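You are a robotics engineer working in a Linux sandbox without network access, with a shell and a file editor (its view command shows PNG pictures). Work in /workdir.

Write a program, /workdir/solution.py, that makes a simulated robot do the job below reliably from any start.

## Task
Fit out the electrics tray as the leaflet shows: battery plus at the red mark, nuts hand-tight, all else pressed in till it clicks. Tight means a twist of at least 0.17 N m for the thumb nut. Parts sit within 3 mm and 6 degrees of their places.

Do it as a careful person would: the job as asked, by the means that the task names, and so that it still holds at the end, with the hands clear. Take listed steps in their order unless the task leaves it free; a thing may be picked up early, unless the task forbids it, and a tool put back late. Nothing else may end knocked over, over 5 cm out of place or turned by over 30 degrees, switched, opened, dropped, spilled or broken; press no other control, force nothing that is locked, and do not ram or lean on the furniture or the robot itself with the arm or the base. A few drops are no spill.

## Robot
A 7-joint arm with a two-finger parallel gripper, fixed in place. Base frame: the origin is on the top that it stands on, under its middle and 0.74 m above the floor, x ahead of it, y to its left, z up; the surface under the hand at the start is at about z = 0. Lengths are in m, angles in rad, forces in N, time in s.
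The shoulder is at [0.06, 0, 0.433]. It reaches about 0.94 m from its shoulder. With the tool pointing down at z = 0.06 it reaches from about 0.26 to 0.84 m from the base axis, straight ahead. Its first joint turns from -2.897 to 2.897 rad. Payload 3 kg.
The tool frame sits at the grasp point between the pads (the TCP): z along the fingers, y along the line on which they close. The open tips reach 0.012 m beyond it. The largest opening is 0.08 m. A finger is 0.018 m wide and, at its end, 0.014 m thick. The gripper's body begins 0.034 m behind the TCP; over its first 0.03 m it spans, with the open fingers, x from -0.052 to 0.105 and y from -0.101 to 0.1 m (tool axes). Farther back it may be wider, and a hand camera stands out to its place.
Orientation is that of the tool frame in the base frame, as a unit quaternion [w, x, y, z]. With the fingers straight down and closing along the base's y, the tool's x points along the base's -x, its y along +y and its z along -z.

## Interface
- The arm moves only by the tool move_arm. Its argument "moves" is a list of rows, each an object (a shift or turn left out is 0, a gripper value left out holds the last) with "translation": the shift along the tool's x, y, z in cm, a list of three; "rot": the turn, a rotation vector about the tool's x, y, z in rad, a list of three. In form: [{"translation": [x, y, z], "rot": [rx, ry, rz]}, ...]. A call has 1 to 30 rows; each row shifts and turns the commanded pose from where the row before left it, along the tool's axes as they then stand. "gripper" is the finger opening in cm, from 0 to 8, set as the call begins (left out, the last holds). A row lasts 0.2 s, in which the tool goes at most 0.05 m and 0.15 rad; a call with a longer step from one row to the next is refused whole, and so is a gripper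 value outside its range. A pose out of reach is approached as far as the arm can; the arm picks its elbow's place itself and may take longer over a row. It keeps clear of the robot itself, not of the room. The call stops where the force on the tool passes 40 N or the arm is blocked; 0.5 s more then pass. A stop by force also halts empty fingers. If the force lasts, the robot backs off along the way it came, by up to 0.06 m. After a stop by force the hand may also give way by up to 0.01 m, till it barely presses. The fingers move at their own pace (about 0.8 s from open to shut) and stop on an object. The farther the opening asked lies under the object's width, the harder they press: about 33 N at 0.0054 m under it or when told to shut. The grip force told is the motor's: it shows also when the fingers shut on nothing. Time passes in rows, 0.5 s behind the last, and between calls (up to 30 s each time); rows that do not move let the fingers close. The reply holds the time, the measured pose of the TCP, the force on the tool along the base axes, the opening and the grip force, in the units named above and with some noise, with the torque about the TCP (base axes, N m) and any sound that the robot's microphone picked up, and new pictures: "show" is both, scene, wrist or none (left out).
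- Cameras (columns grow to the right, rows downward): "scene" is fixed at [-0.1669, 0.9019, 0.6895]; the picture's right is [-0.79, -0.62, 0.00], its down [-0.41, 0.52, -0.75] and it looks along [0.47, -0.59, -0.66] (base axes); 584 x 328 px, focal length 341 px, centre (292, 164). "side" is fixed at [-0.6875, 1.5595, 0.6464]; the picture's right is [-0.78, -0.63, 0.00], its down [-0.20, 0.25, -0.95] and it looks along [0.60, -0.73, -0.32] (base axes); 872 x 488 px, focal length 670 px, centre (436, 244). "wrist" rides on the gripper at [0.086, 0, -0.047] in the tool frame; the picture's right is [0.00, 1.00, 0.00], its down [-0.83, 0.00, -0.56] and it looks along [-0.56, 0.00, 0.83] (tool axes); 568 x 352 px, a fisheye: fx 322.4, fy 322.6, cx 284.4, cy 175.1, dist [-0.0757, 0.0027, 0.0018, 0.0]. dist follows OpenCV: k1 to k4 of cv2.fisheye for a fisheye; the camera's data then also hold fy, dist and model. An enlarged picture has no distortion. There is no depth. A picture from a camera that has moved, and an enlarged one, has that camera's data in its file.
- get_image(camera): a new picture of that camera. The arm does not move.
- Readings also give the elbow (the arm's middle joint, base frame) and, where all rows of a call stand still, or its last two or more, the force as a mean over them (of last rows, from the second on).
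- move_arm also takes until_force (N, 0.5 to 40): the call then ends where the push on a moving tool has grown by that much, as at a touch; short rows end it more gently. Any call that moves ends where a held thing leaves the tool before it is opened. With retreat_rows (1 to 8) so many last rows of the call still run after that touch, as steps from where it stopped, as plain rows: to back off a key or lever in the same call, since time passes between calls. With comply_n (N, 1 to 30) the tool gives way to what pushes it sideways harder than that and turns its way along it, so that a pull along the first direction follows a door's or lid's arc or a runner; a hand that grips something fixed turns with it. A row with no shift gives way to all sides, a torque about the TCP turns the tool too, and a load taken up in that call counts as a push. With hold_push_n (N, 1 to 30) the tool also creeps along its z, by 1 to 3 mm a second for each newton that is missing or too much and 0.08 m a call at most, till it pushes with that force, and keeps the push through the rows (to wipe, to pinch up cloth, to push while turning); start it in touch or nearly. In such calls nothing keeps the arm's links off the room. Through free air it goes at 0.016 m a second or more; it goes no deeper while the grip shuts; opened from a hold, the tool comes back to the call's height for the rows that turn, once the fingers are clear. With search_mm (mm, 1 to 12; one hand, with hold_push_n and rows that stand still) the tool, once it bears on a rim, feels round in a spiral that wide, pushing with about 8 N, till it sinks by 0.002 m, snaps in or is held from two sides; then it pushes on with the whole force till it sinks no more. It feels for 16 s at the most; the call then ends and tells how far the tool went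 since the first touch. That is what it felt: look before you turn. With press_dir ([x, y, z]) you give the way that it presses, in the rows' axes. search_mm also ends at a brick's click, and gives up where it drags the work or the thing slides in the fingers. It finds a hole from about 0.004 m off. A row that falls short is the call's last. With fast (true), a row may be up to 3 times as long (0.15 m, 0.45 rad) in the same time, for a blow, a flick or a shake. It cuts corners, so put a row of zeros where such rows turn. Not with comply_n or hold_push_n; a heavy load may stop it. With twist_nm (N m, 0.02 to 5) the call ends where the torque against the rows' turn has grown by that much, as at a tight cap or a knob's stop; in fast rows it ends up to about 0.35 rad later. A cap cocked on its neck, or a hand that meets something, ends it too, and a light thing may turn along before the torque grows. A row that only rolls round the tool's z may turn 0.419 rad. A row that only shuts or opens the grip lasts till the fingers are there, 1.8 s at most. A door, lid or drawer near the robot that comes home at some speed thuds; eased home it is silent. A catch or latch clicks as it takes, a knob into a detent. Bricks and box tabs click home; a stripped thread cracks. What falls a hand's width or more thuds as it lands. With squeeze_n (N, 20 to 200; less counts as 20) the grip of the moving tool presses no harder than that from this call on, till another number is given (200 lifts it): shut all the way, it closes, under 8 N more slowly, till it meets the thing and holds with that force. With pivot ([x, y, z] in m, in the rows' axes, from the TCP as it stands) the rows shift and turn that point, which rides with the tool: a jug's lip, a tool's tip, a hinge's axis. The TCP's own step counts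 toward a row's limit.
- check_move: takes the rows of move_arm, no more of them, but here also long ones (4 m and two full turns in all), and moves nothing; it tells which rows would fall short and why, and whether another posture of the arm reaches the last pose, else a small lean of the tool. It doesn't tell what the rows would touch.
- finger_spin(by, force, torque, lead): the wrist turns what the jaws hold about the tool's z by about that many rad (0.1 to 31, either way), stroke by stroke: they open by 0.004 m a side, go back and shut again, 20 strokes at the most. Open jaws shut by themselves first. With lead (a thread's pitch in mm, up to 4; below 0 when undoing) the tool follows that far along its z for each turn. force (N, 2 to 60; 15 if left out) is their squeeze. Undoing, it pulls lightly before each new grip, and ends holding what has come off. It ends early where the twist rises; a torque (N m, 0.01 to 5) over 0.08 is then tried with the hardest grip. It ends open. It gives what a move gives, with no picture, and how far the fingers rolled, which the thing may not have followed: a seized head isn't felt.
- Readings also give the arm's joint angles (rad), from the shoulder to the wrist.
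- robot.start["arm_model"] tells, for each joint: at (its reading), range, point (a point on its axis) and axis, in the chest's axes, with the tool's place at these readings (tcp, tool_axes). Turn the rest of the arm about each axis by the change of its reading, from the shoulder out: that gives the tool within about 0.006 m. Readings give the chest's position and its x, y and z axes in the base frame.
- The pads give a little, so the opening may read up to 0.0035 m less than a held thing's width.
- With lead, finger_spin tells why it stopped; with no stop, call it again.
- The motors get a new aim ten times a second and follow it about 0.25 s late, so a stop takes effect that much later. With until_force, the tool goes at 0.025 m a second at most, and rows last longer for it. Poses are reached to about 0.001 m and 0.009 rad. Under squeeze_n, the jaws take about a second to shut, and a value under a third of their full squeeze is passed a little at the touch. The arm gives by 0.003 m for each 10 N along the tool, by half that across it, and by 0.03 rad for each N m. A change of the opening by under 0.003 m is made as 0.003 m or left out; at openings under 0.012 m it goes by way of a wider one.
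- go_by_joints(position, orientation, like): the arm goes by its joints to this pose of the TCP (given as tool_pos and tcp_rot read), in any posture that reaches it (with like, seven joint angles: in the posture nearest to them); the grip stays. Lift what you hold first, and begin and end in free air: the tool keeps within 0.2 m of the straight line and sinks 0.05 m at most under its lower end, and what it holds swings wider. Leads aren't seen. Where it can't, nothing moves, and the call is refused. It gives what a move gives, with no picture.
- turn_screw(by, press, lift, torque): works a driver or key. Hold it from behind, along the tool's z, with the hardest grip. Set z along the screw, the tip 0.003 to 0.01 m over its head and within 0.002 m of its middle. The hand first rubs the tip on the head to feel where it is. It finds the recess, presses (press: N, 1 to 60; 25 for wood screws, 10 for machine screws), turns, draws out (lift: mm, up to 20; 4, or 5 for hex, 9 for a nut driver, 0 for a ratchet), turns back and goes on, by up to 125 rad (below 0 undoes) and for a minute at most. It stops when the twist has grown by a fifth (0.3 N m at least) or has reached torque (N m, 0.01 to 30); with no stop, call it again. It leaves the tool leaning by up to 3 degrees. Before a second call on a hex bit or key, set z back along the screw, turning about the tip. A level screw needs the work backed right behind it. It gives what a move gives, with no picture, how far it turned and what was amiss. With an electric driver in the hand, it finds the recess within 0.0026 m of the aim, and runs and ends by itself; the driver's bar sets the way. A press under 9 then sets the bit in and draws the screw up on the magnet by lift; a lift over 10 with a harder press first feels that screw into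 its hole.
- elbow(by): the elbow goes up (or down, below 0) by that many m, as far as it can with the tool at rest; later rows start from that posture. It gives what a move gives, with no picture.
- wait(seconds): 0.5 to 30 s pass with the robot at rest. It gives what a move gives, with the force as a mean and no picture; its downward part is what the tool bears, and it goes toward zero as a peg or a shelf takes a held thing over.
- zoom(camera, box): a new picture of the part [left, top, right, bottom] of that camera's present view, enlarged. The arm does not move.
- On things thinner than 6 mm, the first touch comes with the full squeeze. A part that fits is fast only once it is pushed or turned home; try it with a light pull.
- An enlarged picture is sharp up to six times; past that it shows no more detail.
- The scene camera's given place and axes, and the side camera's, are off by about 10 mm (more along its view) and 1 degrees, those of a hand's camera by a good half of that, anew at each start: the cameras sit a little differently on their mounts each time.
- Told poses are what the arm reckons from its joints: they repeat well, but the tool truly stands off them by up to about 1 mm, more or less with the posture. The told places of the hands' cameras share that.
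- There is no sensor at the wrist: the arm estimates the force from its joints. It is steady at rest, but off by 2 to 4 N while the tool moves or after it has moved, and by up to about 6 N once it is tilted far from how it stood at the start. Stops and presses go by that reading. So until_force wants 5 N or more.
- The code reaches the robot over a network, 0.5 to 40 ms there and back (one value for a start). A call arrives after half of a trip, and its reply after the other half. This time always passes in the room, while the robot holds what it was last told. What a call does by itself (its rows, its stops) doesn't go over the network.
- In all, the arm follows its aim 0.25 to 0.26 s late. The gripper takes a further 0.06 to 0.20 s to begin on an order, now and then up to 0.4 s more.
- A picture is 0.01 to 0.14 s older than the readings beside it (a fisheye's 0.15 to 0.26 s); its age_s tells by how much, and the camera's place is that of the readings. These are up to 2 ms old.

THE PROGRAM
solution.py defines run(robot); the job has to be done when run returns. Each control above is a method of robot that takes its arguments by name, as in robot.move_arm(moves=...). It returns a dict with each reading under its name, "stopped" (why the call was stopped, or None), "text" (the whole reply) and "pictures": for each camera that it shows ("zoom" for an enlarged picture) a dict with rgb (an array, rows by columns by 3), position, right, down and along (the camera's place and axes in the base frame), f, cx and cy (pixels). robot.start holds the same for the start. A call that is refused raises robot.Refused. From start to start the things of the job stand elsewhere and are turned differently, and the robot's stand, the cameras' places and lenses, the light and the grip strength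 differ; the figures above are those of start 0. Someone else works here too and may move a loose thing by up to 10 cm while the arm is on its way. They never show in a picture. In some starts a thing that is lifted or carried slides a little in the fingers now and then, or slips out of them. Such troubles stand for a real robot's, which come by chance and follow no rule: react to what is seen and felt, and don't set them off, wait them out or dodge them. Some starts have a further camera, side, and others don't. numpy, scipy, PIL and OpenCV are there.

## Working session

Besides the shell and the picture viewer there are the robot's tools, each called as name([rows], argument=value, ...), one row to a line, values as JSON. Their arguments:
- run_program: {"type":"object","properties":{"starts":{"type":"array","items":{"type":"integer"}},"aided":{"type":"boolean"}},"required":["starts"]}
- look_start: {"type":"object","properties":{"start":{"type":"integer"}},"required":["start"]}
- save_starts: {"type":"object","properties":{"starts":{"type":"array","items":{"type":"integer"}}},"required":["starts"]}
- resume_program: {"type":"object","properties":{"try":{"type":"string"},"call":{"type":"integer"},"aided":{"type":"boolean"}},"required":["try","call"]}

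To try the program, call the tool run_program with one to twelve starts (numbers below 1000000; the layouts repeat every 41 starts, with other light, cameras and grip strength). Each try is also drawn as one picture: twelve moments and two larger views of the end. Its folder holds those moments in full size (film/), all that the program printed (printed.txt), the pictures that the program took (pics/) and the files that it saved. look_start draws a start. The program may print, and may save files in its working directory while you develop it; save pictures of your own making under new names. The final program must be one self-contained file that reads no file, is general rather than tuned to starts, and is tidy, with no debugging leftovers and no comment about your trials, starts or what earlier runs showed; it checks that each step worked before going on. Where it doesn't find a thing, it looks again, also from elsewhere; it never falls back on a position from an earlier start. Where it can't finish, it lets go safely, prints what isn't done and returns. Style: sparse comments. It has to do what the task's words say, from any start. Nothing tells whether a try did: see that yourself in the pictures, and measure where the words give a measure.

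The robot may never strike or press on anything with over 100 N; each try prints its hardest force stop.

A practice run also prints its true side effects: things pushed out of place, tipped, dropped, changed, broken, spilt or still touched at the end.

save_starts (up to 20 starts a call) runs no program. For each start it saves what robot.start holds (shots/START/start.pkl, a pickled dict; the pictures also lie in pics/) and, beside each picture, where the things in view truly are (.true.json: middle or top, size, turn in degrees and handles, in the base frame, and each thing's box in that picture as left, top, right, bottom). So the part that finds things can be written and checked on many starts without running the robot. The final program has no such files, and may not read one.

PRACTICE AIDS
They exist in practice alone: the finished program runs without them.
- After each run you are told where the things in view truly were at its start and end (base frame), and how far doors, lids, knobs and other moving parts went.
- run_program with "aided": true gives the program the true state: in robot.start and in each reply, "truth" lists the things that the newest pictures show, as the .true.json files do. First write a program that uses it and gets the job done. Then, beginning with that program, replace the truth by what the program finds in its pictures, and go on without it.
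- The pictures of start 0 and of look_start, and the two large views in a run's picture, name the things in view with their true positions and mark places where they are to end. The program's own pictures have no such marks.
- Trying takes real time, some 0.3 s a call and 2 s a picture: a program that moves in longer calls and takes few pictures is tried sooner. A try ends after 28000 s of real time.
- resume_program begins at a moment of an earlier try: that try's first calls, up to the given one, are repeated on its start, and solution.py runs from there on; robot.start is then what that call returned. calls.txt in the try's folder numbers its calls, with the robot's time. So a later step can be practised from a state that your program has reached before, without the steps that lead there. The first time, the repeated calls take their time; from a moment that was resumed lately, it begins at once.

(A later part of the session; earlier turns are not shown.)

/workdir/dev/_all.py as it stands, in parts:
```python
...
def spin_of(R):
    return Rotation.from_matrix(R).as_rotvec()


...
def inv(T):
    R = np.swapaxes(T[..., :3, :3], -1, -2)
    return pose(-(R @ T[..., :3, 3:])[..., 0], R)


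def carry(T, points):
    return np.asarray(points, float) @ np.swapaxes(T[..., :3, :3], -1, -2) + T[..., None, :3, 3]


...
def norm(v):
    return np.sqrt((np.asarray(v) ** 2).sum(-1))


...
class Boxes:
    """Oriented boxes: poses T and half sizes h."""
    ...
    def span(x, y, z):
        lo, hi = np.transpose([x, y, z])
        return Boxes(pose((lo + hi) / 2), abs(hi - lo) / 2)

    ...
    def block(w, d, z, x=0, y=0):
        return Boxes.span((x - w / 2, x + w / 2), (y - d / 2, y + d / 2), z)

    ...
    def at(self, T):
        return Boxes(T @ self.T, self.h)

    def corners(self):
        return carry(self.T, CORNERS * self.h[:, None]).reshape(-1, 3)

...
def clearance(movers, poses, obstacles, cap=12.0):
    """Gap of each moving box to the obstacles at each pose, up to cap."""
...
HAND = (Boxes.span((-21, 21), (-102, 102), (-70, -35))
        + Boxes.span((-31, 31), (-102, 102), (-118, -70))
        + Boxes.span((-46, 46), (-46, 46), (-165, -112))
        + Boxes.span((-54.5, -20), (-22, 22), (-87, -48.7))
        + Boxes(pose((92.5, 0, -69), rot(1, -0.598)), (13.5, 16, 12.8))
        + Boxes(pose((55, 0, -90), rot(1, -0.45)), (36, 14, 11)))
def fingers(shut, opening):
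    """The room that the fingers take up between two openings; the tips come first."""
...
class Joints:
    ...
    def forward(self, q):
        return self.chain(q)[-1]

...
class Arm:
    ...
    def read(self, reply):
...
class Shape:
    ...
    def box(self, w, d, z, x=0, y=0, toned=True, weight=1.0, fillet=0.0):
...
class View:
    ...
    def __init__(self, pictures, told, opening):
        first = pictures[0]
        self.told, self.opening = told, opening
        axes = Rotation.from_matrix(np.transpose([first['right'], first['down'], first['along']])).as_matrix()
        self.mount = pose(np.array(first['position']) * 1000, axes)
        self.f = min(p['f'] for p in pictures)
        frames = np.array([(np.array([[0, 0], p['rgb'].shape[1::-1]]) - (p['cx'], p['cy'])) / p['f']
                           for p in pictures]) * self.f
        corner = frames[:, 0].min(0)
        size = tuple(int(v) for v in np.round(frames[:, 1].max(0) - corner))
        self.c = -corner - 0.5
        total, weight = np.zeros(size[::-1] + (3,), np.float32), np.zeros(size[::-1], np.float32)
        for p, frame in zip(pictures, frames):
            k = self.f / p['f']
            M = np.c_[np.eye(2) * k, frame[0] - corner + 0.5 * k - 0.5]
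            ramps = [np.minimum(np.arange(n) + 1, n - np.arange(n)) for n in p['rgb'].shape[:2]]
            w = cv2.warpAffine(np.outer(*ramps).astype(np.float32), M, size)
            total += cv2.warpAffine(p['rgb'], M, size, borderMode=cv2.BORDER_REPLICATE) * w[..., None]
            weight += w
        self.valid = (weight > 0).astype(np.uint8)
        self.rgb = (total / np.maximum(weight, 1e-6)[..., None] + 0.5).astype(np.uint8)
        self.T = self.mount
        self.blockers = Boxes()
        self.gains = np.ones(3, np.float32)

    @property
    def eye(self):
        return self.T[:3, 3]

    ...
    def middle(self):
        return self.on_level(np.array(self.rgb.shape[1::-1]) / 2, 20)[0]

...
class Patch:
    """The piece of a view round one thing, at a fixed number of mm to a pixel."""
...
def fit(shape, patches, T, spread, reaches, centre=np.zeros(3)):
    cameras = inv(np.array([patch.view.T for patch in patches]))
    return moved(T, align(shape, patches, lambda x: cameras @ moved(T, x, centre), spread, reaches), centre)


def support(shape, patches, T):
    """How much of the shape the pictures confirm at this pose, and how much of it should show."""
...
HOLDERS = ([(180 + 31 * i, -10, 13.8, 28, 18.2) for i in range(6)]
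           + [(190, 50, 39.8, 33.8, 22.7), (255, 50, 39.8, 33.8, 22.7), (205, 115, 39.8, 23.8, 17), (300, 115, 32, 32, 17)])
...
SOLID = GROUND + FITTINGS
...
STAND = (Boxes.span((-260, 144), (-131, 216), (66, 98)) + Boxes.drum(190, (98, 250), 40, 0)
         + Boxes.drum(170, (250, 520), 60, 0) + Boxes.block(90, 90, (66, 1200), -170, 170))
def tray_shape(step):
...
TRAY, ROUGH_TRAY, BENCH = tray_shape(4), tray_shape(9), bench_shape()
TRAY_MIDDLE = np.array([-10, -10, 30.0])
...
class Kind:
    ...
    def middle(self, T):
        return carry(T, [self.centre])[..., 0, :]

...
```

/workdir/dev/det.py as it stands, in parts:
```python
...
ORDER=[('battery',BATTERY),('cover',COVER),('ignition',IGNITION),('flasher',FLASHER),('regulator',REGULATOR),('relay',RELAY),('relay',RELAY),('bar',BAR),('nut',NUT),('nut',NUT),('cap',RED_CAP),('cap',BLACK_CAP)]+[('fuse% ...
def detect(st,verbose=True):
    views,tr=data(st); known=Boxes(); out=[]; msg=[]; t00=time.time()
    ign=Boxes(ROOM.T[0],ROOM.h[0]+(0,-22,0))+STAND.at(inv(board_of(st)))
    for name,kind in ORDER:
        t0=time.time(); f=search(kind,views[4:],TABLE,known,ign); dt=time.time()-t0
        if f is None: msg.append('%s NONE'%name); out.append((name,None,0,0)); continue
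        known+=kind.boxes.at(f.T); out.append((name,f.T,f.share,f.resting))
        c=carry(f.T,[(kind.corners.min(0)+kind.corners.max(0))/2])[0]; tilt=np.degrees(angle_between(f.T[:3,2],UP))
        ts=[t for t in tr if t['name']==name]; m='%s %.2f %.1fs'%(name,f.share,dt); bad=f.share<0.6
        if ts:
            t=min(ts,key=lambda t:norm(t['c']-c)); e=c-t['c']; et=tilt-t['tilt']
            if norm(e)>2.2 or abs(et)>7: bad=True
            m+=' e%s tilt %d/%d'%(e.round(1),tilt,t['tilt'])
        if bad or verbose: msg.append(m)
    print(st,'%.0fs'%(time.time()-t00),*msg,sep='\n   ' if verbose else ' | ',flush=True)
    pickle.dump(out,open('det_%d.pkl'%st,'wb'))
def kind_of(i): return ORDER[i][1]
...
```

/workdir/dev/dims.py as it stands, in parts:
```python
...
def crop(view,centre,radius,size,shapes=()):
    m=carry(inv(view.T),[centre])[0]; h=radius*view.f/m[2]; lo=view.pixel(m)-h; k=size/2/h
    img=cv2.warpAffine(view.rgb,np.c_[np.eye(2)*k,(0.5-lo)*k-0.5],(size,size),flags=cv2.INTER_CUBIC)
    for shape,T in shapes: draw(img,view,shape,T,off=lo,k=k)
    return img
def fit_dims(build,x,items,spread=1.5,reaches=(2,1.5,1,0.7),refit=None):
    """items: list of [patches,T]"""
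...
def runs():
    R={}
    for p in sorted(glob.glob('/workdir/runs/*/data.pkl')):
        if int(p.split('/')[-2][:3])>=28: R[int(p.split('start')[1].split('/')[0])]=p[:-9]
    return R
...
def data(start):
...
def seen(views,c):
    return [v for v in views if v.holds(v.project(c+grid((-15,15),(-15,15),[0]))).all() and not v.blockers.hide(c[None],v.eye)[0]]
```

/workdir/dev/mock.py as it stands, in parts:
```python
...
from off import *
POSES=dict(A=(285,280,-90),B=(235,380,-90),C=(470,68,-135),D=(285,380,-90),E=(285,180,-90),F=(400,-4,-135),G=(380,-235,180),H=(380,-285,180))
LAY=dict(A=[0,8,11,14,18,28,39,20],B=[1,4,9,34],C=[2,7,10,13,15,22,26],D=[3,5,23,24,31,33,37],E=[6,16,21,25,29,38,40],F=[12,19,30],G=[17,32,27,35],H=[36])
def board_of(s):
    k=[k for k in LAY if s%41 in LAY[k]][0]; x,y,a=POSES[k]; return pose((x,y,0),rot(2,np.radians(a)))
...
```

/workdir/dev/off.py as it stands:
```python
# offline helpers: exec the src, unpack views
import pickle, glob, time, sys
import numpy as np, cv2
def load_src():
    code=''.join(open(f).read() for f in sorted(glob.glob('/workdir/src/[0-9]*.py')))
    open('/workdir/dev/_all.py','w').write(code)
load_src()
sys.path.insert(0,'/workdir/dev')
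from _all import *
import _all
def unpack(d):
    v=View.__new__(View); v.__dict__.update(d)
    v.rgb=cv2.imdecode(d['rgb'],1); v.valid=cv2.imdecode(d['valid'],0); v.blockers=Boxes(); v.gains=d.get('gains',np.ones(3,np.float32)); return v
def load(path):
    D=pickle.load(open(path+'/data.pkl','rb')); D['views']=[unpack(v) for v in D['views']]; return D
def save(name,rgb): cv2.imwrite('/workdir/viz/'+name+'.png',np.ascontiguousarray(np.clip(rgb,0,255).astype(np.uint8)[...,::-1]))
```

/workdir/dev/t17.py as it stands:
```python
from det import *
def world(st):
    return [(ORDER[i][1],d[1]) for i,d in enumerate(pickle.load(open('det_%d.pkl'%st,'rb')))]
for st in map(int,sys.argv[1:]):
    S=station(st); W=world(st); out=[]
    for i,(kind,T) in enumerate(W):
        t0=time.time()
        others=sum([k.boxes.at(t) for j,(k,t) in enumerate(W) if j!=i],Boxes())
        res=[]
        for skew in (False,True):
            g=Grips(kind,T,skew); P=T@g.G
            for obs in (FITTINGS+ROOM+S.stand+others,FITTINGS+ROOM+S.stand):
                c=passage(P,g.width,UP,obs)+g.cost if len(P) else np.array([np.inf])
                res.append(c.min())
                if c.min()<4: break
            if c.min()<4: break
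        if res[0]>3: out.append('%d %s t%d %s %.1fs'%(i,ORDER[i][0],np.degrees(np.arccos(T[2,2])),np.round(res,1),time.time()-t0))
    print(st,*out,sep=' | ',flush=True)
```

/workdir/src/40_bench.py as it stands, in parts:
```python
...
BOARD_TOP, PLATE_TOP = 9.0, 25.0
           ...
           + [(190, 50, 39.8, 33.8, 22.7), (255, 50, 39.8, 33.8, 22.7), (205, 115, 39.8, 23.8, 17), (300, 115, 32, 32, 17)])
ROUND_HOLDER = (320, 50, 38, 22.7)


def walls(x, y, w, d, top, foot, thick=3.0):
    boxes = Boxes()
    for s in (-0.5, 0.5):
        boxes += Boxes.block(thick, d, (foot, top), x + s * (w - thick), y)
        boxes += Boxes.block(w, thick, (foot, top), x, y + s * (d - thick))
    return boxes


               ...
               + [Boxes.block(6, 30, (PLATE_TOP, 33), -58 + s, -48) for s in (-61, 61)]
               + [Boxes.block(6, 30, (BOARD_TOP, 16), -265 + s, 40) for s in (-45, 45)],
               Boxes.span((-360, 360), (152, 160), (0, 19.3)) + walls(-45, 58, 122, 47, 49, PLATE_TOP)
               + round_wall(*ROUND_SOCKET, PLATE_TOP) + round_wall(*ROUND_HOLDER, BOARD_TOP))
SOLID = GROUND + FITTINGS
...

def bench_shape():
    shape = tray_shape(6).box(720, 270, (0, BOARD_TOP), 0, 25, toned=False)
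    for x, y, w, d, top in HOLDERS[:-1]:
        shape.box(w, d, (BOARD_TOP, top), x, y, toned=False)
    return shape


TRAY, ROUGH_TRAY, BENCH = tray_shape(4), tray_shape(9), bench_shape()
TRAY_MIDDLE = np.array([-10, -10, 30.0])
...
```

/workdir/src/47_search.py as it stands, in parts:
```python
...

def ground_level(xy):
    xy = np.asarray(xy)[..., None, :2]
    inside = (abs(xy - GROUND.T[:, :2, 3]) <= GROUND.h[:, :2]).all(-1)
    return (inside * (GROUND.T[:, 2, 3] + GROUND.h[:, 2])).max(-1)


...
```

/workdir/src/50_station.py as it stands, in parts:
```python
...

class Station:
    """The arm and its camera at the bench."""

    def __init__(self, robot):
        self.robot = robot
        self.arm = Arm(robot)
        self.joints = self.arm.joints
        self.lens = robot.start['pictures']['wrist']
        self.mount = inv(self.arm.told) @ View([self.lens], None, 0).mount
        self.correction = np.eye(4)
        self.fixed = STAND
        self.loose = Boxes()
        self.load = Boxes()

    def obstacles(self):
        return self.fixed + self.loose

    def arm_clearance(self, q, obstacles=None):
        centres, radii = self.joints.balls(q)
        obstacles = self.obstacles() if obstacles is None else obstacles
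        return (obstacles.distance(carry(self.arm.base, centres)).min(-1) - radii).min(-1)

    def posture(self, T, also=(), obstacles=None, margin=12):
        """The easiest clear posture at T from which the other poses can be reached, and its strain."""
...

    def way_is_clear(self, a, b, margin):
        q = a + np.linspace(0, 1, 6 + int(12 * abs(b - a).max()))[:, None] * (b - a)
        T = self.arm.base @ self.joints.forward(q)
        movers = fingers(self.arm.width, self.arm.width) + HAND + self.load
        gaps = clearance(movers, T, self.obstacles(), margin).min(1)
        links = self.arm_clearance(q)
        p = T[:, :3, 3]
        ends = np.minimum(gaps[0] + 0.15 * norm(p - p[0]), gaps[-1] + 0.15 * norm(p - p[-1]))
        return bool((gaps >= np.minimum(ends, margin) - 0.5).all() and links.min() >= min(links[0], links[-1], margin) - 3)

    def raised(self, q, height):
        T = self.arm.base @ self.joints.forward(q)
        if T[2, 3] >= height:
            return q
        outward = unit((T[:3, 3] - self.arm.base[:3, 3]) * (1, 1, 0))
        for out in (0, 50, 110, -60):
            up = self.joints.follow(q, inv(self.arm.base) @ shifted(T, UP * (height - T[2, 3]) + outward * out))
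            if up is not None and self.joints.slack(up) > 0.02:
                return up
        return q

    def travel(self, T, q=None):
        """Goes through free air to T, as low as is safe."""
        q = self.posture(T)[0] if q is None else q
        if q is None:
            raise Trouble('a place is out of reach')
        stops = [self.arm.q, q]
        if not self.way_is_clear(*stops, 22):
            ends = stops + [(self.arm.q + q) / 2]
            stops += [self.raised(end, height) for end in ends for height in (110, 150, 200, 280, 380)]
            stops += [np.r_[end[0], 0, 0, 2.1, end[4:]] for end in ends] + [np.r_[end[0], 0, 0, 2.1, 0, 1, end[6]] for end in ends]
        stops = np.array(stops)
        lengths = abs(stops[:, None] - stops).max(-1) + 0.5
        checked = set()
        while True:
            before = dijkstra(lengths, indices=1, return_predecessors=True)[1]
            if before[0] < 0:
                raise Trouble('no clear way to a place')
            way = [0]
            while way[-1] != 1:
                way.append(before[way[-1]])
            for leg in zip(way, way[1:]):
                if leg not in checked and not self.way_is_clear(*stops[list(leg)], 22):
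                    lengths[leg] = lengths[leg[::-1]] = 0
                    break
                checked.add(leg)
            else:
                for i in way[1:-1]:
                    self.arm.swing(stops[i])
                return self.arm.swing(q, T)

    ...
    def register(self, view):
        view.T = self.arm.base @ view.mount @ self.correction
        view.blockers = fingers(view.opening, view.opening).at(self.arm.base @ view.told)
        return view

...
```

```bash
cd /workdir; python3 - <<'E'
p='src/50_station.py'; s=open(p).read()
old=s[s.index("    def way_is_clear"):s.index("    def raised")]
new='''    def gaps(self, q):
        """The room round the hand and round the arm's links in each posture."""
        movers = fingers(self.arm.width, self.arm.width) + HAND + self.load
        T = self.arm.base @ self.joints.forward(q)
        return clearance(movers, T, self.obstacles(), BERTH).min(1), np.minimum(self.arm_clearance(q), BERTH)

    def way_is_clear(self, a, b):
        q = a + np.linspace(0, 1, 6 + int(12 * abs(b - a).max()))[:, None] * (b - a)
        hand, links = self.gaps(q)
        p = self.joints.forward(q)[:, :3, 3]
        due = np.minimum(hand[0] + 0.15 * norm(p - p[0]), hand[-1] + 0.15 * norm(p - p[-1]))
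        return bool((hand >= np.minimum(due, BERTH) - 0.5).all() and links.min() >= links[[0, -1]].min() - 3)

'''
s=s.replace(old,new)
old=s[s.index("        stops = [self.arm.q, q]"):s.index("        lengths = abs")]
new='''        stops = np.array([self.arm.q, q])
        if not self.way_is_clear(*stops):
            ends = [*stops, stops.mean(0)]
            vias = [self.raised(end, height) for end in ends for height in (110, 150, 200, 280, 380)]
            for end, (shoulder, elbow) in itertools.product(ends, ((0, 2.1), (-0.45, 2.4))):
                vias += [np.r_[end[0], shoulder, 0, elbow, end[4:]], np.r_[end[0], shoulder, 0, elbow, 0, 1.1, end[6]]]
            stops = np.r_[stops, np.array(vias)[np.minimum(*self.gaps(np.array(vias))) >= 0.7 * BERTH]]
'''
s=s.replace(old,new)
s=s.replace("self.way_is_clear(*stops[list(leg)], 22)","self.way_is_clear(*stops[list(leg)])")
s=s.replace('''class Station:
    """The arm''','''BERTH = 22.0


class Station:
    """The arm''')
s=s.replace('''        view.blockers = fingers(view.opening''','''        view.gains = self.gains
        view.blockers = fingers(view.opening''')
s=s.replace('''        self.fixed = STAND
''','''        self.gains = np.ones(3, np.float32)
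        self.fixed = STAND
''')
open(p,'w').write(s)
p='dev/mock.py'; s=open(p).read()
s=s.replace("H=(380,-285,180))","H=(380,-285,180),I=(435,103,-135))")
s=s.replace("C=[2,7,10,13,15,22,26]","C=[2,7,10,13,15,22],I=[26]").replace("G=[17,32,27,35],H=[36]","G=[17,32],H=[36,27,35]")
open(p,'w').write(s)
E
cd dev; export OMP_NUM_THREADS=1 OPENBLAS_NUM_THREADS=1; cat d1.txt; python3 - <<'E'
from dims import *
for st,p in sorted(runs().items()):
    B=inv(pickle.load(open(p+'/data.pkl','rb'))['base']); d=(B-board_of(st))
    if abs(d[:2,3]).max()>3 or abs(d[:2,:2]).max()>0.003: print(st,B[:2,3],d[:2,3],d[0,:2])
E
(python3 det.py q 26 27 28 29 30 31 32 33 > d1.txt 2>&1 &) ; python3 det.py q 34 35 36 37 38 39 40; sleep 45; cat d1.txt
```

```text
9 | 48s | fuse10 NONE
10 | 18s | regulator 0.73 3.7s e[-1.7  0.1  1.6] tilt 4/0 | bar 0.91 1.2s e[-1.  -1.5 -7.6] tilt 179/0 | cap 0.78 0.7s e[-1.1 -1.9  0.3] tilt 0/0 | fuse15 0.86 0.7s e[-4.6 -2.7  2.7] tilt 82/92
17 | 26s | regulator 0.57 4.0s e[-454.3  118.9    4.2] tilt 119/0
0 [286.43 279.63] [ 1.43 -0.37] [-0.02 -0.  ]
1 [236.09 379.8 ] [ 1.09 -0.2 ] [ 0.01 -0.  ]
2 [469.39  66.81] [-0.61 -1.19] [-0.01 -0.01]
3 [283.83 378.44] [-1.17 -1.56] [-0. -0.]
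5 [284.11 380.75] [-0.89  0.75] [ 0.02 -0.  ]
6 [284.81 181.56] [-0.19  1.56] [-0. -0.]
9 [236.15 378.86] [ 1.15 -1.14] [-0.01 -0.  ]
10 [471.38  66.98] [ 1.38 -1.02] [-0.02 -0.02]
11 [284.35 279.2 ] [-0.65 -0.8 ] [-0.02 -0.  ]
12 [399.52  -4.47] [-0.48 -0.47] [-0.01 -0.01]
31 [284.69 382.55] [-0.31  2.55] [ 0.01 -0.  ]
34 [ 1.12 -0.65] 0.02 [-7.06 -0.29 -0.97] [11.43 -0.22 -0.88]
34 | 47s | regulator 0.59 5.0s e[-0.1 -0.1  0.1] tilt 0/0 | fuse15 0.85 0.8s e[ 7.4 -1.7 -9.6] tilt 92/90
35 [-0.78 -0.21] 0.02 [ 4.79 -2.28 -3.24] [ 0.03  0.93 -5.76]
35 | 72s
36 [ 0.79 -0.99] 0.06 [  8.15   1.34 -13.71] [-2.07  4.29 -3.6 ]
36 | 72s | regulator 0.57 7.1s e[-0.3  0.   0.3] tilt 0/0
37 [-0.45  0.35] 0.02 [-1.61 -3.2  -4.92] [ 4.63 -6.04 -3.36]
37 | 27s
38 [-0.69  0.65] 0.01 [-2.35 -0.45 -7.14] [-2.35  4.51  5.71]
38 | 50s | regulator 0.54 5.0s e[-0.4  0.5 -1.5] tilt 56/52
39 [-0.72 -1.01] 0.02 [ 0.37 -4.87  3.17] [  6.42  -1.92 -15.53]
39 | 46s
40 [1.31 0.07] -0.01 [ 3.16 -0.67  3.82] [-4.71 -2.15  1.27]
40 | 35s
26 [0.35 0.32] -0.05 [-0.25 -0.77 -4.51] [8.61 0.08 7.56]
26 | 34s | regulator 0.56 5.3s e[-1.  -0.1  0. ] tilt 0/0
27 [-0.12 -0.84] 0.0 [  1.85   2.58 -12.83] [ 2.97  9.28 -1.15]
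27 | 70s
28 [-0.12  0.76] 0.01 [-1.44 -4.66  5.37] [-7.1   1.79  3.49]
28 | 54s | regulator 0.55 5.2s e[ 0.9  0.2 -0.1] tilt 89/90
29 [1.41 0.31] -0.0 [-0.54 -7.15  3.05] [ 8.5  -6.52  0.9 ]
29 | 54s
30 [-0.95  1.3 ] 0.01 [ 1.8  -3.54  3.38] [5.48 4.89 5.01]
30 | 40s
31 [-0.31  2.55] 0.32 [-5.24  0.58 -5.54] [12.34 -2.88  3.53]
31 | 87s | regulator 0.58 6.4s e[ 0.1 -0.1  0.1] tilt 0/0
32 [-0.62  1.06] -0.04 [-6.3   3.32  4.12] [ 6.39 -1.68  0.48]
32 | 38s | fuse20 0.88 1.4s e[ 0.1  0.3 -0.5] tilt 114/122
```

```bash
cd /workdir/dev; export OMP_NUM_THREADS=1 OPENBLAS_NUM_THREADS=1; tail -2 d1.txt; cat > t18.py <<'E'
from dims import *
for st in map(int,sys.argv[1:]):
    D=load(runs()[st]); D['base'],D['corr']=pickle.load(open('cal_%d.pkl'%st,'rb'))
    views=[v for v,t in zip(D['views'],D['tags']) if t!='find']; print(st)
    for v in views:
        v.T=D['base']@v.mount@D['corr']; v.blockers=fingers(v.opening,v.opening).at(D['base']@v.told)
        pa=Patch(v,v.middle(),600,'bright'); T=fit(BENCH,[pa],np.eye(4),[3,3,3,.01,.01,.01],(3,2,1.5,1,.7),v.middle())
        m=v.middle(); g,d=support(BENCH,[pa],T)
        print('  ',v.eye.round(),carry(T,[m])[0]-m,spin_of(T[:3,:3])*1000,round(g/d,2),round(d))
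E
python3 t18.py 31 30 36
```

```text
32 [-0.62  1.06] -0.04 [-6.3   3.32  4.12] [ 6.39 -1.68  0.48]
32 | 38s | fuse20 0.88 1.4s e[ 0.1  0.3 -0.5] tilt 114/122
31
   [  56. -135.  287.] [ 0.15 -0.39  0.21] [ 5.5   2.37 -2.37] 0.9 1870
   [-143.   77.  287.] [-0.14 -0.46  0.24] [ 5.88  2.82 -1.38] 0.76 1952
   [-97. 114. 287.] [ 0.15 -0.09 -0.15] [ 6.89  3.57 -1.36] 0.76 1811
   [104. -74. 287.] [-0.16 -0.32  0.75] [ 8.11  6.43 -2.77] 0.84 1687
   [-154.   27.  375.] [-0.95  0.6  -2.45] [ 4.21  4.11 -3.07] 0.78 346
   [-452.   14.  397.] [-0.03  1.35 -0.85] [ 7.8  -4.41 -2.51] 0.64 1283
   [-176.   49.  375.] [0.26 0.38 0.21] [ 4.94  2.03 -2.21] 0.67 3048
   [176.  26. 375.] [0.32 0.46 0.85] [14.56  5.58 -2.97] 0.68 2389
   [115. -32. 465.] [ 2.32  0.06 -1.  ] [ 3.74  0.73 -3.87] 0.74 1270
   [549.  24. 465.] [ 1.51 -0.36 -1.34] [ 5.93  3.4  -5.13] 0.77 1198
30
   [  58. -174.  248.] [-0.02 -0.04 -0.1 ] [-0.17  0.73 -0.43] 0.93 1729
   [-96.  66. 292.] [-0.11  0.27  0.32] [1.71 2.09 0.3 ] 0.76 1855
   [-81. 118. 278.] [-0.07  0.09  0.34] [3.29 2.78 0.31] 0.74 1859
   [158. -74. 248.] [0.01 0.03 0.01] [ 0.94  0.7  -0.68] 0.87 1624
   [-155.   18.  365.] [2.53 1.73 2.92] [ 1.42 -0.19 -0.56] 0.79 340
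   [-506.   20.  365.] [ 0.35 -0.3  -1.81] [ 7.38 -7.23  1.59] 0.7 1474
   [-162.   88.  366.] [-0.04 -0.03  0.53] [2.66 1.7  0.26] 0.69 3095
   [119.  19. 388.] [-0.06  0.11  0.24] [ 9.42  1.54 -1.03] 0.75 2432
   [115.  63. 456.] [-0.14 -0.08 -0.72] [ 7.13  1.37 -0.11] 0.78 1187
   [571.  19. 323.] [-1.04 -0.26 -1.95] [ 0.2   5.27 -3.02] 0.73 1140
36
   [  56. -130.  295.] [-0.08 -0.06 -0.05] [ 2.27 -1.42 -0.71] 0.95 1885
   [-92.  60. 311.] [0.03 0.04 0.29] [ 5.62 -0.25  0.02] 0.83 1662
   [-64. 128. 294.] [-0.09 -0.12  0.25] [ 5.72  2.4  -0.22] 0.76 1948
   [125. -80. 294.] [-0.01 -0.01  0.36] [ 6.12  3.15 -1.37] 0.89 1785
   [-149.   12.  382.] [2.44 1.71 2.79] [ 2.51  1.07 -0.69] 0.78 346
   [-454.   30.  406.] [ 0.17 -0.3  -0.75] [ 9.58 -7.53  1.27] 0.66 1329
   [-164.  100.  382.] [-0.13  0.13  0.5 ] [ 4.75  1.26 -0.34] 0.71 3059
   [180.  11. 382.] [0.09 0.23 0.26] [ 8.5   3.09 -1.76] 0.75 2351
   [104.  30. 473.] [ 0.4   0.16 -1.3 ] [ 0.47  2.55 -0.84] 0.74 1072
   [581.  11. 339.] [-0.46 -0.17 -2.12] [ 2.51  7.98 -2.83] 0.69 1144
```

```bash
cd /workdir/dev; export OMP_NUM_THREADS=1 OPENBLAS_NUM_THREADS=1; cat > t18.py <<'E'
from dims import *
for st in map(int,sys.argv[1:]):
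    D=load(runs()[st]); D['base'],D['corr']=pickle.load(open('cal_%d.pkl'%st,'rb'))
    views=[v for v,t in zip(D['views'],D['tags']) if t!='find']; print(st)
    for v in views:
        v.T=D['base']@v.mount@D['corr']; v.blockers=fingers(v.opening,v.opening).at(D['base']@v.told)
    for v in [views[i] for i in (0,1,2,3,6,7)]:
        pa=Patch(v,v.middle(),600,'bright'); T=fit(TRAY,[pa],np.eye(4),[3,3,3,.01,.01,.01],(3,2,1.5,1,.7),TRAY_MIDDLE)
        m=TRAY_MIDDLE; g,d=support(TRAY,[pa],T)
        print('  ',v.eye.round(),carry(T,[m])[0]-m,spin_of(T[:3,:3])*1000,round(g/d,2),round(d))
v=views[7]
ims=[crop(v,np.array(c,float),32,360,[(BENCH,np.eye(4))]) for c in ((100,156,12),(-100,156,12),(100,-106,12),(-100,-106,12),(190,50,15),(95,58,30),(-58,-60,30),(95,-40,30))]
save('a',np.clip(np.vstack([np.hstack(ims[:4]),np.hstack(ims[4:])])*1.4,0,255))
E
python3 t18.py 30 36 31
```

```text
30
   [  58. -174.  248.] [-0.   -0.03 -0.09] [-0.12  0.82 -0.48] 0.94 1723
   [-96.  66. 292.] [-0.08  0.23  0.22] [-0.93  1.05  0.08] 0.79 1733
   [-81. 118. 278.] [-0.03 -0.05  0.05] [-1.28  1.28 -0.15] 0.75 1718
   [158. -74. 248.] [0.05 0.02 0.04] [-0.27  0.4  -0.38] 0.9 1539
   [-162.   88.  366.] [ 0.02 -0.11  0.33] [-1.96  0.22 -0.29] 0.74 1818
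   [119.  19. 388.] [-0.08 -0.02 -0.14] [0.13 0.88 0.05] 0.79 1781
36
   [  56. -130.  295.] [-0.09 -0.08 -0.05] [ 2.23 -1.4  -0.7 ] 0.95 1828
   [-92.  60. 311.] [ 0.06 -0.02 -0.01] [ 0.61 -1.74 -0.89] 0.85 1454
   [-64. 128. 294.] [-0.05 -0.23 -0.03] [-0.17  2.03 -1.08] 0.77 1774
   [125. -80. 294.] [ 0.   -0.03  0.25] [ 1.66  2.74 -0.49] 0.9 1696
   [-164.  100.  382.] [-0.14  0.05  0.38] [-1.51  0.29 -1.68] 0.79 1819
   [180.  11. 382.] [0.2  0.09 0.53] [ 1.74  1.2  -0.33] 0.81 1774
31
   [  56. -135.  287.] [ 0.19 -0.4   0.27] [ 5.45  2.6  -2.18] 0.9 1826
   [-143.   77.  287.] [-0.1  -0.54  0.24] [-0.56  2.15 -2.1 ] 0.76 1803
   [-97. 114. 287.] [ 0.14 -0.13 -0.35] [-1.83  5.7  -2.64] 0.76 1650
   [104. -74. 287.] [-0.18 -0.37  0.52] [ 4.89  6.56 -2.17] 0.84 1643
   [-176.   49.  375.] [0.11 0.24 0.41] [ 1.15  1.35 -3.37] 0.73 1805
   [176.  26. 375.] [0.38 0.35 0.8 ] [ 4.74  4.17 -1.21] 0.71 1814
```

View /workdir/viz/a.png

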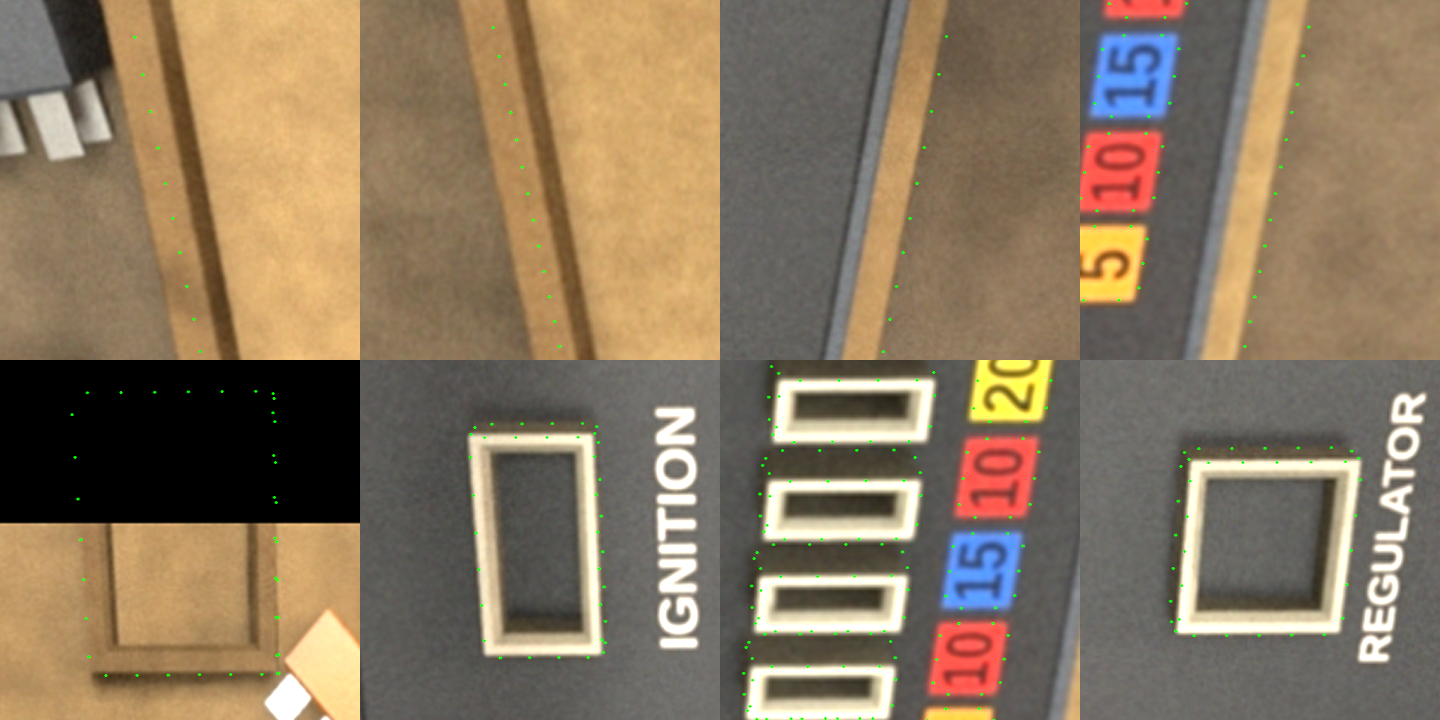

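```bash
cd /workdir/dev; export OMP_NUM_THREADS=1 OPENBLAS_NUM_THREADS=1; cat > t19.py <<'E'
from dims import *
def build(x):
    s=_all.tray_shape(6).box(x[0],x[1]-x[2],(0,9),0,(x[1]+x[2])/2,toned=False)
    s.box(x[0],x[1]-x[3],(9,x[4]),0,(x[1]+x[3])/2,toned=False)
    for sx in (-1,1): s.box(x[5],x[6],(9,x[7]),x[8]+sx*x[9],x[10],toned=False)
    s.box(x[11],x[12],(9,x[13]),toned=False)
    for a,b,w,d,top in HOLDERS[:-1]: s.box(w,d,(9,top),a,b,toned=False)
    return s
x=np.array([720,160,-110,152,19.3,6,30,16,-265,45,40,290,200,18.]); items=[]
for st in (30,36,28,26,39):
    D=load(runs()[st]); D['base'],D['corr']=pickle.load(open('cal_%d.pkl'%st,'rb'))
    for v in [v for v,t in zip(D['views'],D['tags']) if t!='find'][4:]:
        v.T=D['base']@v.mount@D['corr']; v.blockers=fingers(v.opening,v.opening).at(D['base']@v.told)
        items.append([[Patch(v,v.middle(),600,'bright')],np.eye(4)])
for k in range(2):
    x=fit_dims(build,x,items,reaches=(2,1.5,1,.7,.7),refit=lambda s,p,T,r:fit(s,p,T,[1,1,1,.003,.003,.003],(r,),p[0].view.middle())); print(x)
E
python3 t19.py
```

```text
Traceback (most recent call last):
  File "/workdir/dev/t19.py", line 16, in <module>
    x=fit_dims(build,x,items,reaches=(2,1.5,1,.7,.7),refit=lambda s,p,T,r:fit(s,p,T,[1,1,1,.003,.003,.003],(r,),p[0].view.middle())); print(x)
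  File "/workdir/dev/dims.py", line 17, in fit_dims
    shape=build(x); D=[]
  File "/workdir/dev/t19.py", line 3, in build
    s=_all.tray_shape(6).box(x[0],x[1]-x[2],(0,9),0,(x[1]+x[2])/2,toned=False)
      ^^^^
NameError: name '_all' is not defined. Did you mean: 'all'?
```

```bash
cd /workdir/dev; export OMP_NUM_THREADS=1 OPENBLAS_NUM_THREADS=1; sed -i 's/_all.tray_shape/tray_shape/' t19.py; time python3 t19.py
```

```text
[ 719.52  159.84 -109.38  152.23   19.42    5.62   30.03   15.45 -265.01   44.99   40.19  289.72  199.68   17.86]
[ 719.38  159.83 -109.31  152.22   19.38    5.62   30.     15.44 -264.93   44.98   40.18  289.66  199.61   17.86]
real	0m14.877s
user	0m14.114s
sys	0m0.747s
```

```bash
cd /workdir; python3 - <<'E'
p='src/40_bench.py'; s=open(p).read()
old=s[s.index("def bench_shape"):s.index("TRAY, ROUGH_TRAY")]
new='''def bench_shape():
    shape = tray_shape(6).box(719.5, 269.3, (0, BOARD_TOP), 0, 25.2, toned=False)
    for x, y, w, d, top in HOLDERS[:-1] + RESTS + [RAIL, (0, 0, 289.7, 199.7, 17.9)]:
        shape.box(w, d, (BOARD_TOP, top), x, y, toned=False)
    return shape


'''
s=s.replace(old,new)
s=s.replace("ROUND_HOLDER = (320, 50, 38, 22.7)\n","ROUND_HOLDER = (320, 50, 38, 22.7)\nRESTS = [(x, 40, 5.7, 30, 15.5) for x in (-310, -220)]\nRAIL = (0, 156, 719.5, 7.7, 19.4)\n")
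s=s.replace('''               + [Boxes.block(6, 30, (BOARD_TOP, 16), -265 + s, 40) for s in (-45, 45)],
               Boxes.span((-360, 360), (152, 160), (0, 19.3)) + walls(-45, 58, 122, 47, 49, PLATE_TOP)
               + round_wall''','''               + [Boxes.block(w, d, (0, top), x, y) for x, y, w, d, top in RESTS + [RAIL]],
               walls(-45, 58, 122, 47, 49, PLATE_TOP)
               + round_wall''')
open(p,'w').write(s)
E
cd dev; export OMP_NUM_THREADS=1 OPENBLAS_NUM_THREADS=1; rm cal_*.pkl; python3 -c "
from dims import *
for s in range(0,41,2): data(s)" > d1.txt & sleep 2; python3 -c "
from dims import *
for s in range(1,41,2): data(s)" > d2.txt; wait; sort -n d1.txt d2.txt
```

```text
0 [ 1.62 -0.13] -0.04 [-2.16  5.32 -0.7 ] [ 2.66 -8.48  3.05]
1 [ 0.95 -0.26] 0.05 [ 1.4  -2.13 11.31] [-4.68 -3.77 -0.74]
2 [-0.44 -1.38] -0.06 [ 3.29 -2.66 -3.91] [ 2.07 16.86 -1.76]
3 [-1.22 -1.58] -0.05 [-1.91  2.68 -9.4 ] [ 6.4  -5.55 -3.97]
4 [-0.71  0.72] 0.01 [0.75 3.68 2.39] [ 1.99  2.16 -2.23]
5 [-0.81  0.59] 0.07 [ 4.2   3.27 -0.21] [-10.4   -0.63   5.22]
6 [-0.04  1.57] 0.02 [-2.07  0.72 10.75] [  8.45   3.5  -12.39]
7 [0.61 0.03] -0.01 [-3.7   2.52  0.79] [-7.09  3.43 -1.73]
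8 [-1.21  0.56] 0.03 [-3.8   2.47 -2.89] [-3.86  1.53  7.01]
9 [ 1.46 -1.09] -0.0 [-2.66  0.72 -4.98] [ 5.12 -9.4   0.8 ]
10 [ 1.94 -1.03] 0.01 [-1.55 -1.47 12.17] [-9.11 -3.68  5.68]
11 [-0.43 -0.48] 0.01 [2.   1.34 6.81] [2.24 2.86 7.23]
12 [-0.3  -0.51] 0.01 [-0.98  0.9  -0.88] [ 8.15  7.17 -1.3 ]
13 [-0.26 -2.34] -0.04 [  5.52  -5.03 -12.85] [-13.75  -9.41  -0.69]
14 [ 0.31 -0.32] 0.06 [ 6.14 -5.37 -1.25] [-3.2   1.8   3.32]
15 [-1.26 -0.31] -0.0 [ 0.17 -2.88 -3.1 ] [ -1.43   0.51 -24.25]
16 [1.48 1.41] 0.01 [  0.87  -4.22 -10.81] [-3.04  5.29 -5.7 ]
17 [-2.1  -0.14] -0.08 [-0.75 -5.98  0.93] [-17.2   -7.54  -0.5 ]
18 [-0.04  1.2 ] -0.11 [-3.17 -0.66 -7.9 ] [14.44 -6.86 -0.55]
19 [-1.36  1.04] -0.04 [ 4.75  1.79 -0.06] [-1.02 -8.56  7.5 ]
20 [-0.17 -1.74] 0.02 [1.78 3.31 1.86] [ 0.07 -4.07  5.11]
21 [-2.25 -1.4 ] -0.08 [ 0.42  4.6  -2.65] [-2.61 10.42 11.99]
22 [ 0.34 -0.46] -0.01 [ 4.66 -6.32 15.85] [-16.41   0.2    0.65]
23 [0.56 0.56] -0.12 [-0.73 -4.85  2.59] [7.43 2.29 8.93]
24 [ 0.15 -0.84] -0.01 [-1.51  3.31  7.54] [16.25  2.15  2.39]
25 [1.29 0.8 ] 0.02 [-2.8   0.86  7.49] [3.18 0.79 9.03]
26 [0.35 0.3 ] -0.04 [-0.12 -0.61 -4.45] [ 9.06 -0.36  7.21]
27 [-0.08 -0.82] 0.01 [  1.71   2.69 -12.79] [ 3.37  9.69 -1.1 ]
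28 [-0.07  0.73] 0.05 [-1.59 -4.5   5.47] [-6.78  2.33  2.81]
29 [1.41 0.27] -0.03 [-0.47 -7.16  3.27] [ 8.49 -6.61  0.85]
30 [-0.95  1.28] -0.01 [ 1.63 -3.63  3.42] [5.2  5.39 5.36]
31 [0.01 2.56] 0.24 [-5.61  0.58 -5.41] [12.65 -1.84  4.02]
32 [-0.62  1.09] -0.03 [-6.25  3.38  4.11] [ 6.52 -1.87  0.26]
33 [ 0.95 -0.32] 0.04 [ 2.37 -4.27  5.68] [ 0.13 -2.01  5.11]
34 [ 1.22 -0.65] -0.03 [-7.52 -0.24 -0.82] [11.65  1.04  0.38]
35 [-0.77 -0.06] 0.02 [ 4.81 -2.3  -3.15] [ 0.11  0.81 -5.98]
36 [ 0.79 -1.06] 0.06 [  7.79   1.43 -13.59] [-1.82  5.28 -3.34]
37 [-0.56  0.35] 0.02 [-1.66 -3.28 -5.12] [ 4.38 -5.76 -3.7 ]
38 [-0.61  0.63] -0.0 [-2.21 -0.48 -6.87] [-2.41  4.16  5.44]
39 [-0.75 -1.02] 0.02 [ 0.47 -4.76  3.22] [  6.7   -2.25 -15.8 ]
40 [1.29 0.05] -0.01 [ 2.67 -0.79  4.14] [-5.03 -0.93  1.29]
```

```bash
cd /workdir; python3 - <<'E'
p='src/47_search.py'; s=open(p).read()
old=s[s.index("        sunk = "):s.index("def ground_level")]
new='''        gap = clearance(kind.boxes, T, SOLID).min()
        self.score = ((good - 0.45 * due + 0.03 * due * resting * (1 + 0.7 * T[2, 2])) / kind.radius
                      - max(-gap - 1.5, 0) - np.clip(0.3 * (gap - 1.5), 0, 1.2))


'''
s=s.replace(old,new)
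open(p,'w').write(s)
E
cd dev; export OMP_NUM_THREADS=1 OPENBLAS_NUM_THREADS=1; python3 -c "import off"; sed -i 's/np.degrees(np.arccos(T\[2,2\]))/np.degrees(np.arccos(min(T[2,2],1)))/' t17.py
(python3 det.py q $(seq 0 2 40) > d1.txt 2>&1 &); sleep 3; (python3 det.py q $(seq 1 2 40) > d2.txt 2>&1 &); sleep 570
```

```text
(no output)
```

```bash
cd /workdir/dev; sleep 420; sort -n d1.txt d2.txt | cut -c1-250
```

```text
0 | 44s
1 | 46s
2 | 29s | cap 0.79 1.0s e[-1.6 -1.2 -1.2] tilt 175/180
3 | 29s
4 | 29s
5 | 60s | regulator 0.60 7.0s e[ 0.1 -0.2  0.3] tilt 0/0
6 | 40s
7 | 27s | fuse15 0.76 1.1s e[-0.1 -0.6  0.5] tilt 8/0
8 | 55s | regulator 0.59 7.0s e[-0.  -0.   0.1] tilt 0/0 | relay 0.62 5.9s e[-0.1 -0.1 10.1] tilt 179/0
9 | 37s | fuse10 NONE
10 | 22s | fuse15 0.64 0.8s e[-8.2 -1.7  8.5] tilt 74/92 | fuse5 0.82 0.7s e[ 8.3  0.8 -9.5] tilt 89/90
11 | 43s | regulator 0.58 6.3s e[ 0.  -0.1  0.1] tilt 0/0
12 | 81s
13 | 41s
14 | 44s | bar 0.85 1.1s e[ 2.6  0.3 -4.9] tilt 1/0
15 | 51s | regulator 0.57 6.5s e[-0.8 -0.7  0. ] tilt 0/0
16 | 34s | relay 0.65 4.2s e[ 0.5 -0.3  9.5] tilt 177/0
17 | 28s | regulator 0.61 4.9s e[-454.6  118.9    4.8] tilt 119/0
18 | 42s | regulator 0.57 6.7s e[-0.2 -0.1  0.2] tilt 0/0
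19 | 51s | fuse20 0.63 1.9s e[1.  1.1 0.6] tilt 8/0
20 | 47s
21 | 58s
22 | 47s
23 | 46s
24 | 27s
25 | 29s | regulator 0.59 5.6s e[ 0.1 -0.  -0.1] tilt 0/0
26 | 29s | regulator 0.56 4.8s e[-0.9 -0.2 -0.1] tilt 0/0
27 | 62s | fuse10 0.85 0.8s e[ 1.1 -0.2  0. ] tilt 7/0
28 | 52s | regulator 0.55 5.4s e[ 0.5  0.3 -0.4] tilt 89/90
29 | 52s
30 | 37s
31 | 65s | regulator 0.59 6.3s e[0.1 0.1 0.3] tilt 0/0
32 | 38s | fuse20 0.88 1.4s e[-0.1  0.3 -0.5] tilt 114/122
33 | 47s | relay 0.55 4.2s e[ -6.2  73.  -18.1] tilt 89/0
34 | 21s
35 | 61s
36 | 41s | regulator 0.58 7.5s e[-0.3 -0.2  0.4] tilt 0/0
37 | 24s
38 | 26s | regulator 0.58 5.0s e[-0.7  0.4 -1.7] tilt 56/52
39 | 41s
40 | 33s
```

```bash
cd /workdir/dev; export OMP_NUM_THREADS=1 OPENBLAS_NUM_THREADS=1; cat > t20.py <<'E'
from det import *
# show the truth place of name near, with all detections drawn
ims=[]
for a in sys.argv[1:]:
    st,name=a.split(':'); st=int(st); views,tr=data(st); det=pickle.load(open('det_%d.pkl'%st,'rb'))
    ds=[(ORDER[i][1],d) for i,d in enumerate(det) if d[0]==name and d[1] is not None]
    mid=lambda k,T:carry(T,[(k.corners.min(0)+k.corners.max(0))/2])[0]
    t=max([t for t in tr if t['name']==name],key=lambda t:min(norm(t['c']-mid(k,d[1])) for k,d in ds)); print(a,t)
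    vs=sorted(seen(views[4:],t['c']),key=lambda v:v.eye[0])
    for v in (vs[0],vs[-1]):
        r=ds[0][0].radius*1.5+5; im=crop(v,t['c'],r,340,[(k.shape,d[1]) for k,d in ds]); im=np.clip(im*1.3,0,255).astype(np.uint8); cv2.putText(im,a,(2,14),0,0.5,(255,255,255)); ims.append(im)
ims+=[ims[0]*0]*(-len(ims)%4)
save('a',np.vstack([np.hstack(ims[i:i+4]) for i in range(0,len(ims),4)]))
E
python3 t20.py 8:relay 16:relay 33:relay 17:regulator 14:bar 10:fuse15
```

```text
8:relay {'name': 'relay', 'c': array([190., 115.,  28.]), 'yaw': np.float64(3.141592653589793), 'tilt': 0, 'ft': array([ 9., 47.])}
16:relay {'name': 'relay', 'c': array([206., 156.,  30.]), 'yaw': np.float64(-1.5707963267948966), 'tilt': 0, 'ft': array([11., 49.])}
33:relay {'name': 'relay', 'c': array([119., 156.,  30.]), 'yaw': np.float64(4.694935687864747), 'tilt': 0, 'ft': array([11., 49.])}
17:regulator {'name': 'regulator', 'c': array([300., 115.,  28.]), 'yaw': np.float64(0.0), 'tilt': 0, 'ft': array([ 9., 47.])}
14:bar {'name': 'bar', 'c': array([-299.,   38.,   22.]), 'yaw': np.float64(-0.01745329251994332), 'tilt': 0, 'ft': array([16., 28.])}
10:fuse15 {'name': 'fuse15', 'c': array([365.57,  71.42,   8.  ]), 'yaw': np.float64(0.22689280275926293), 'tilt': 92, 'ft': array([ 0., 17.])}
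```

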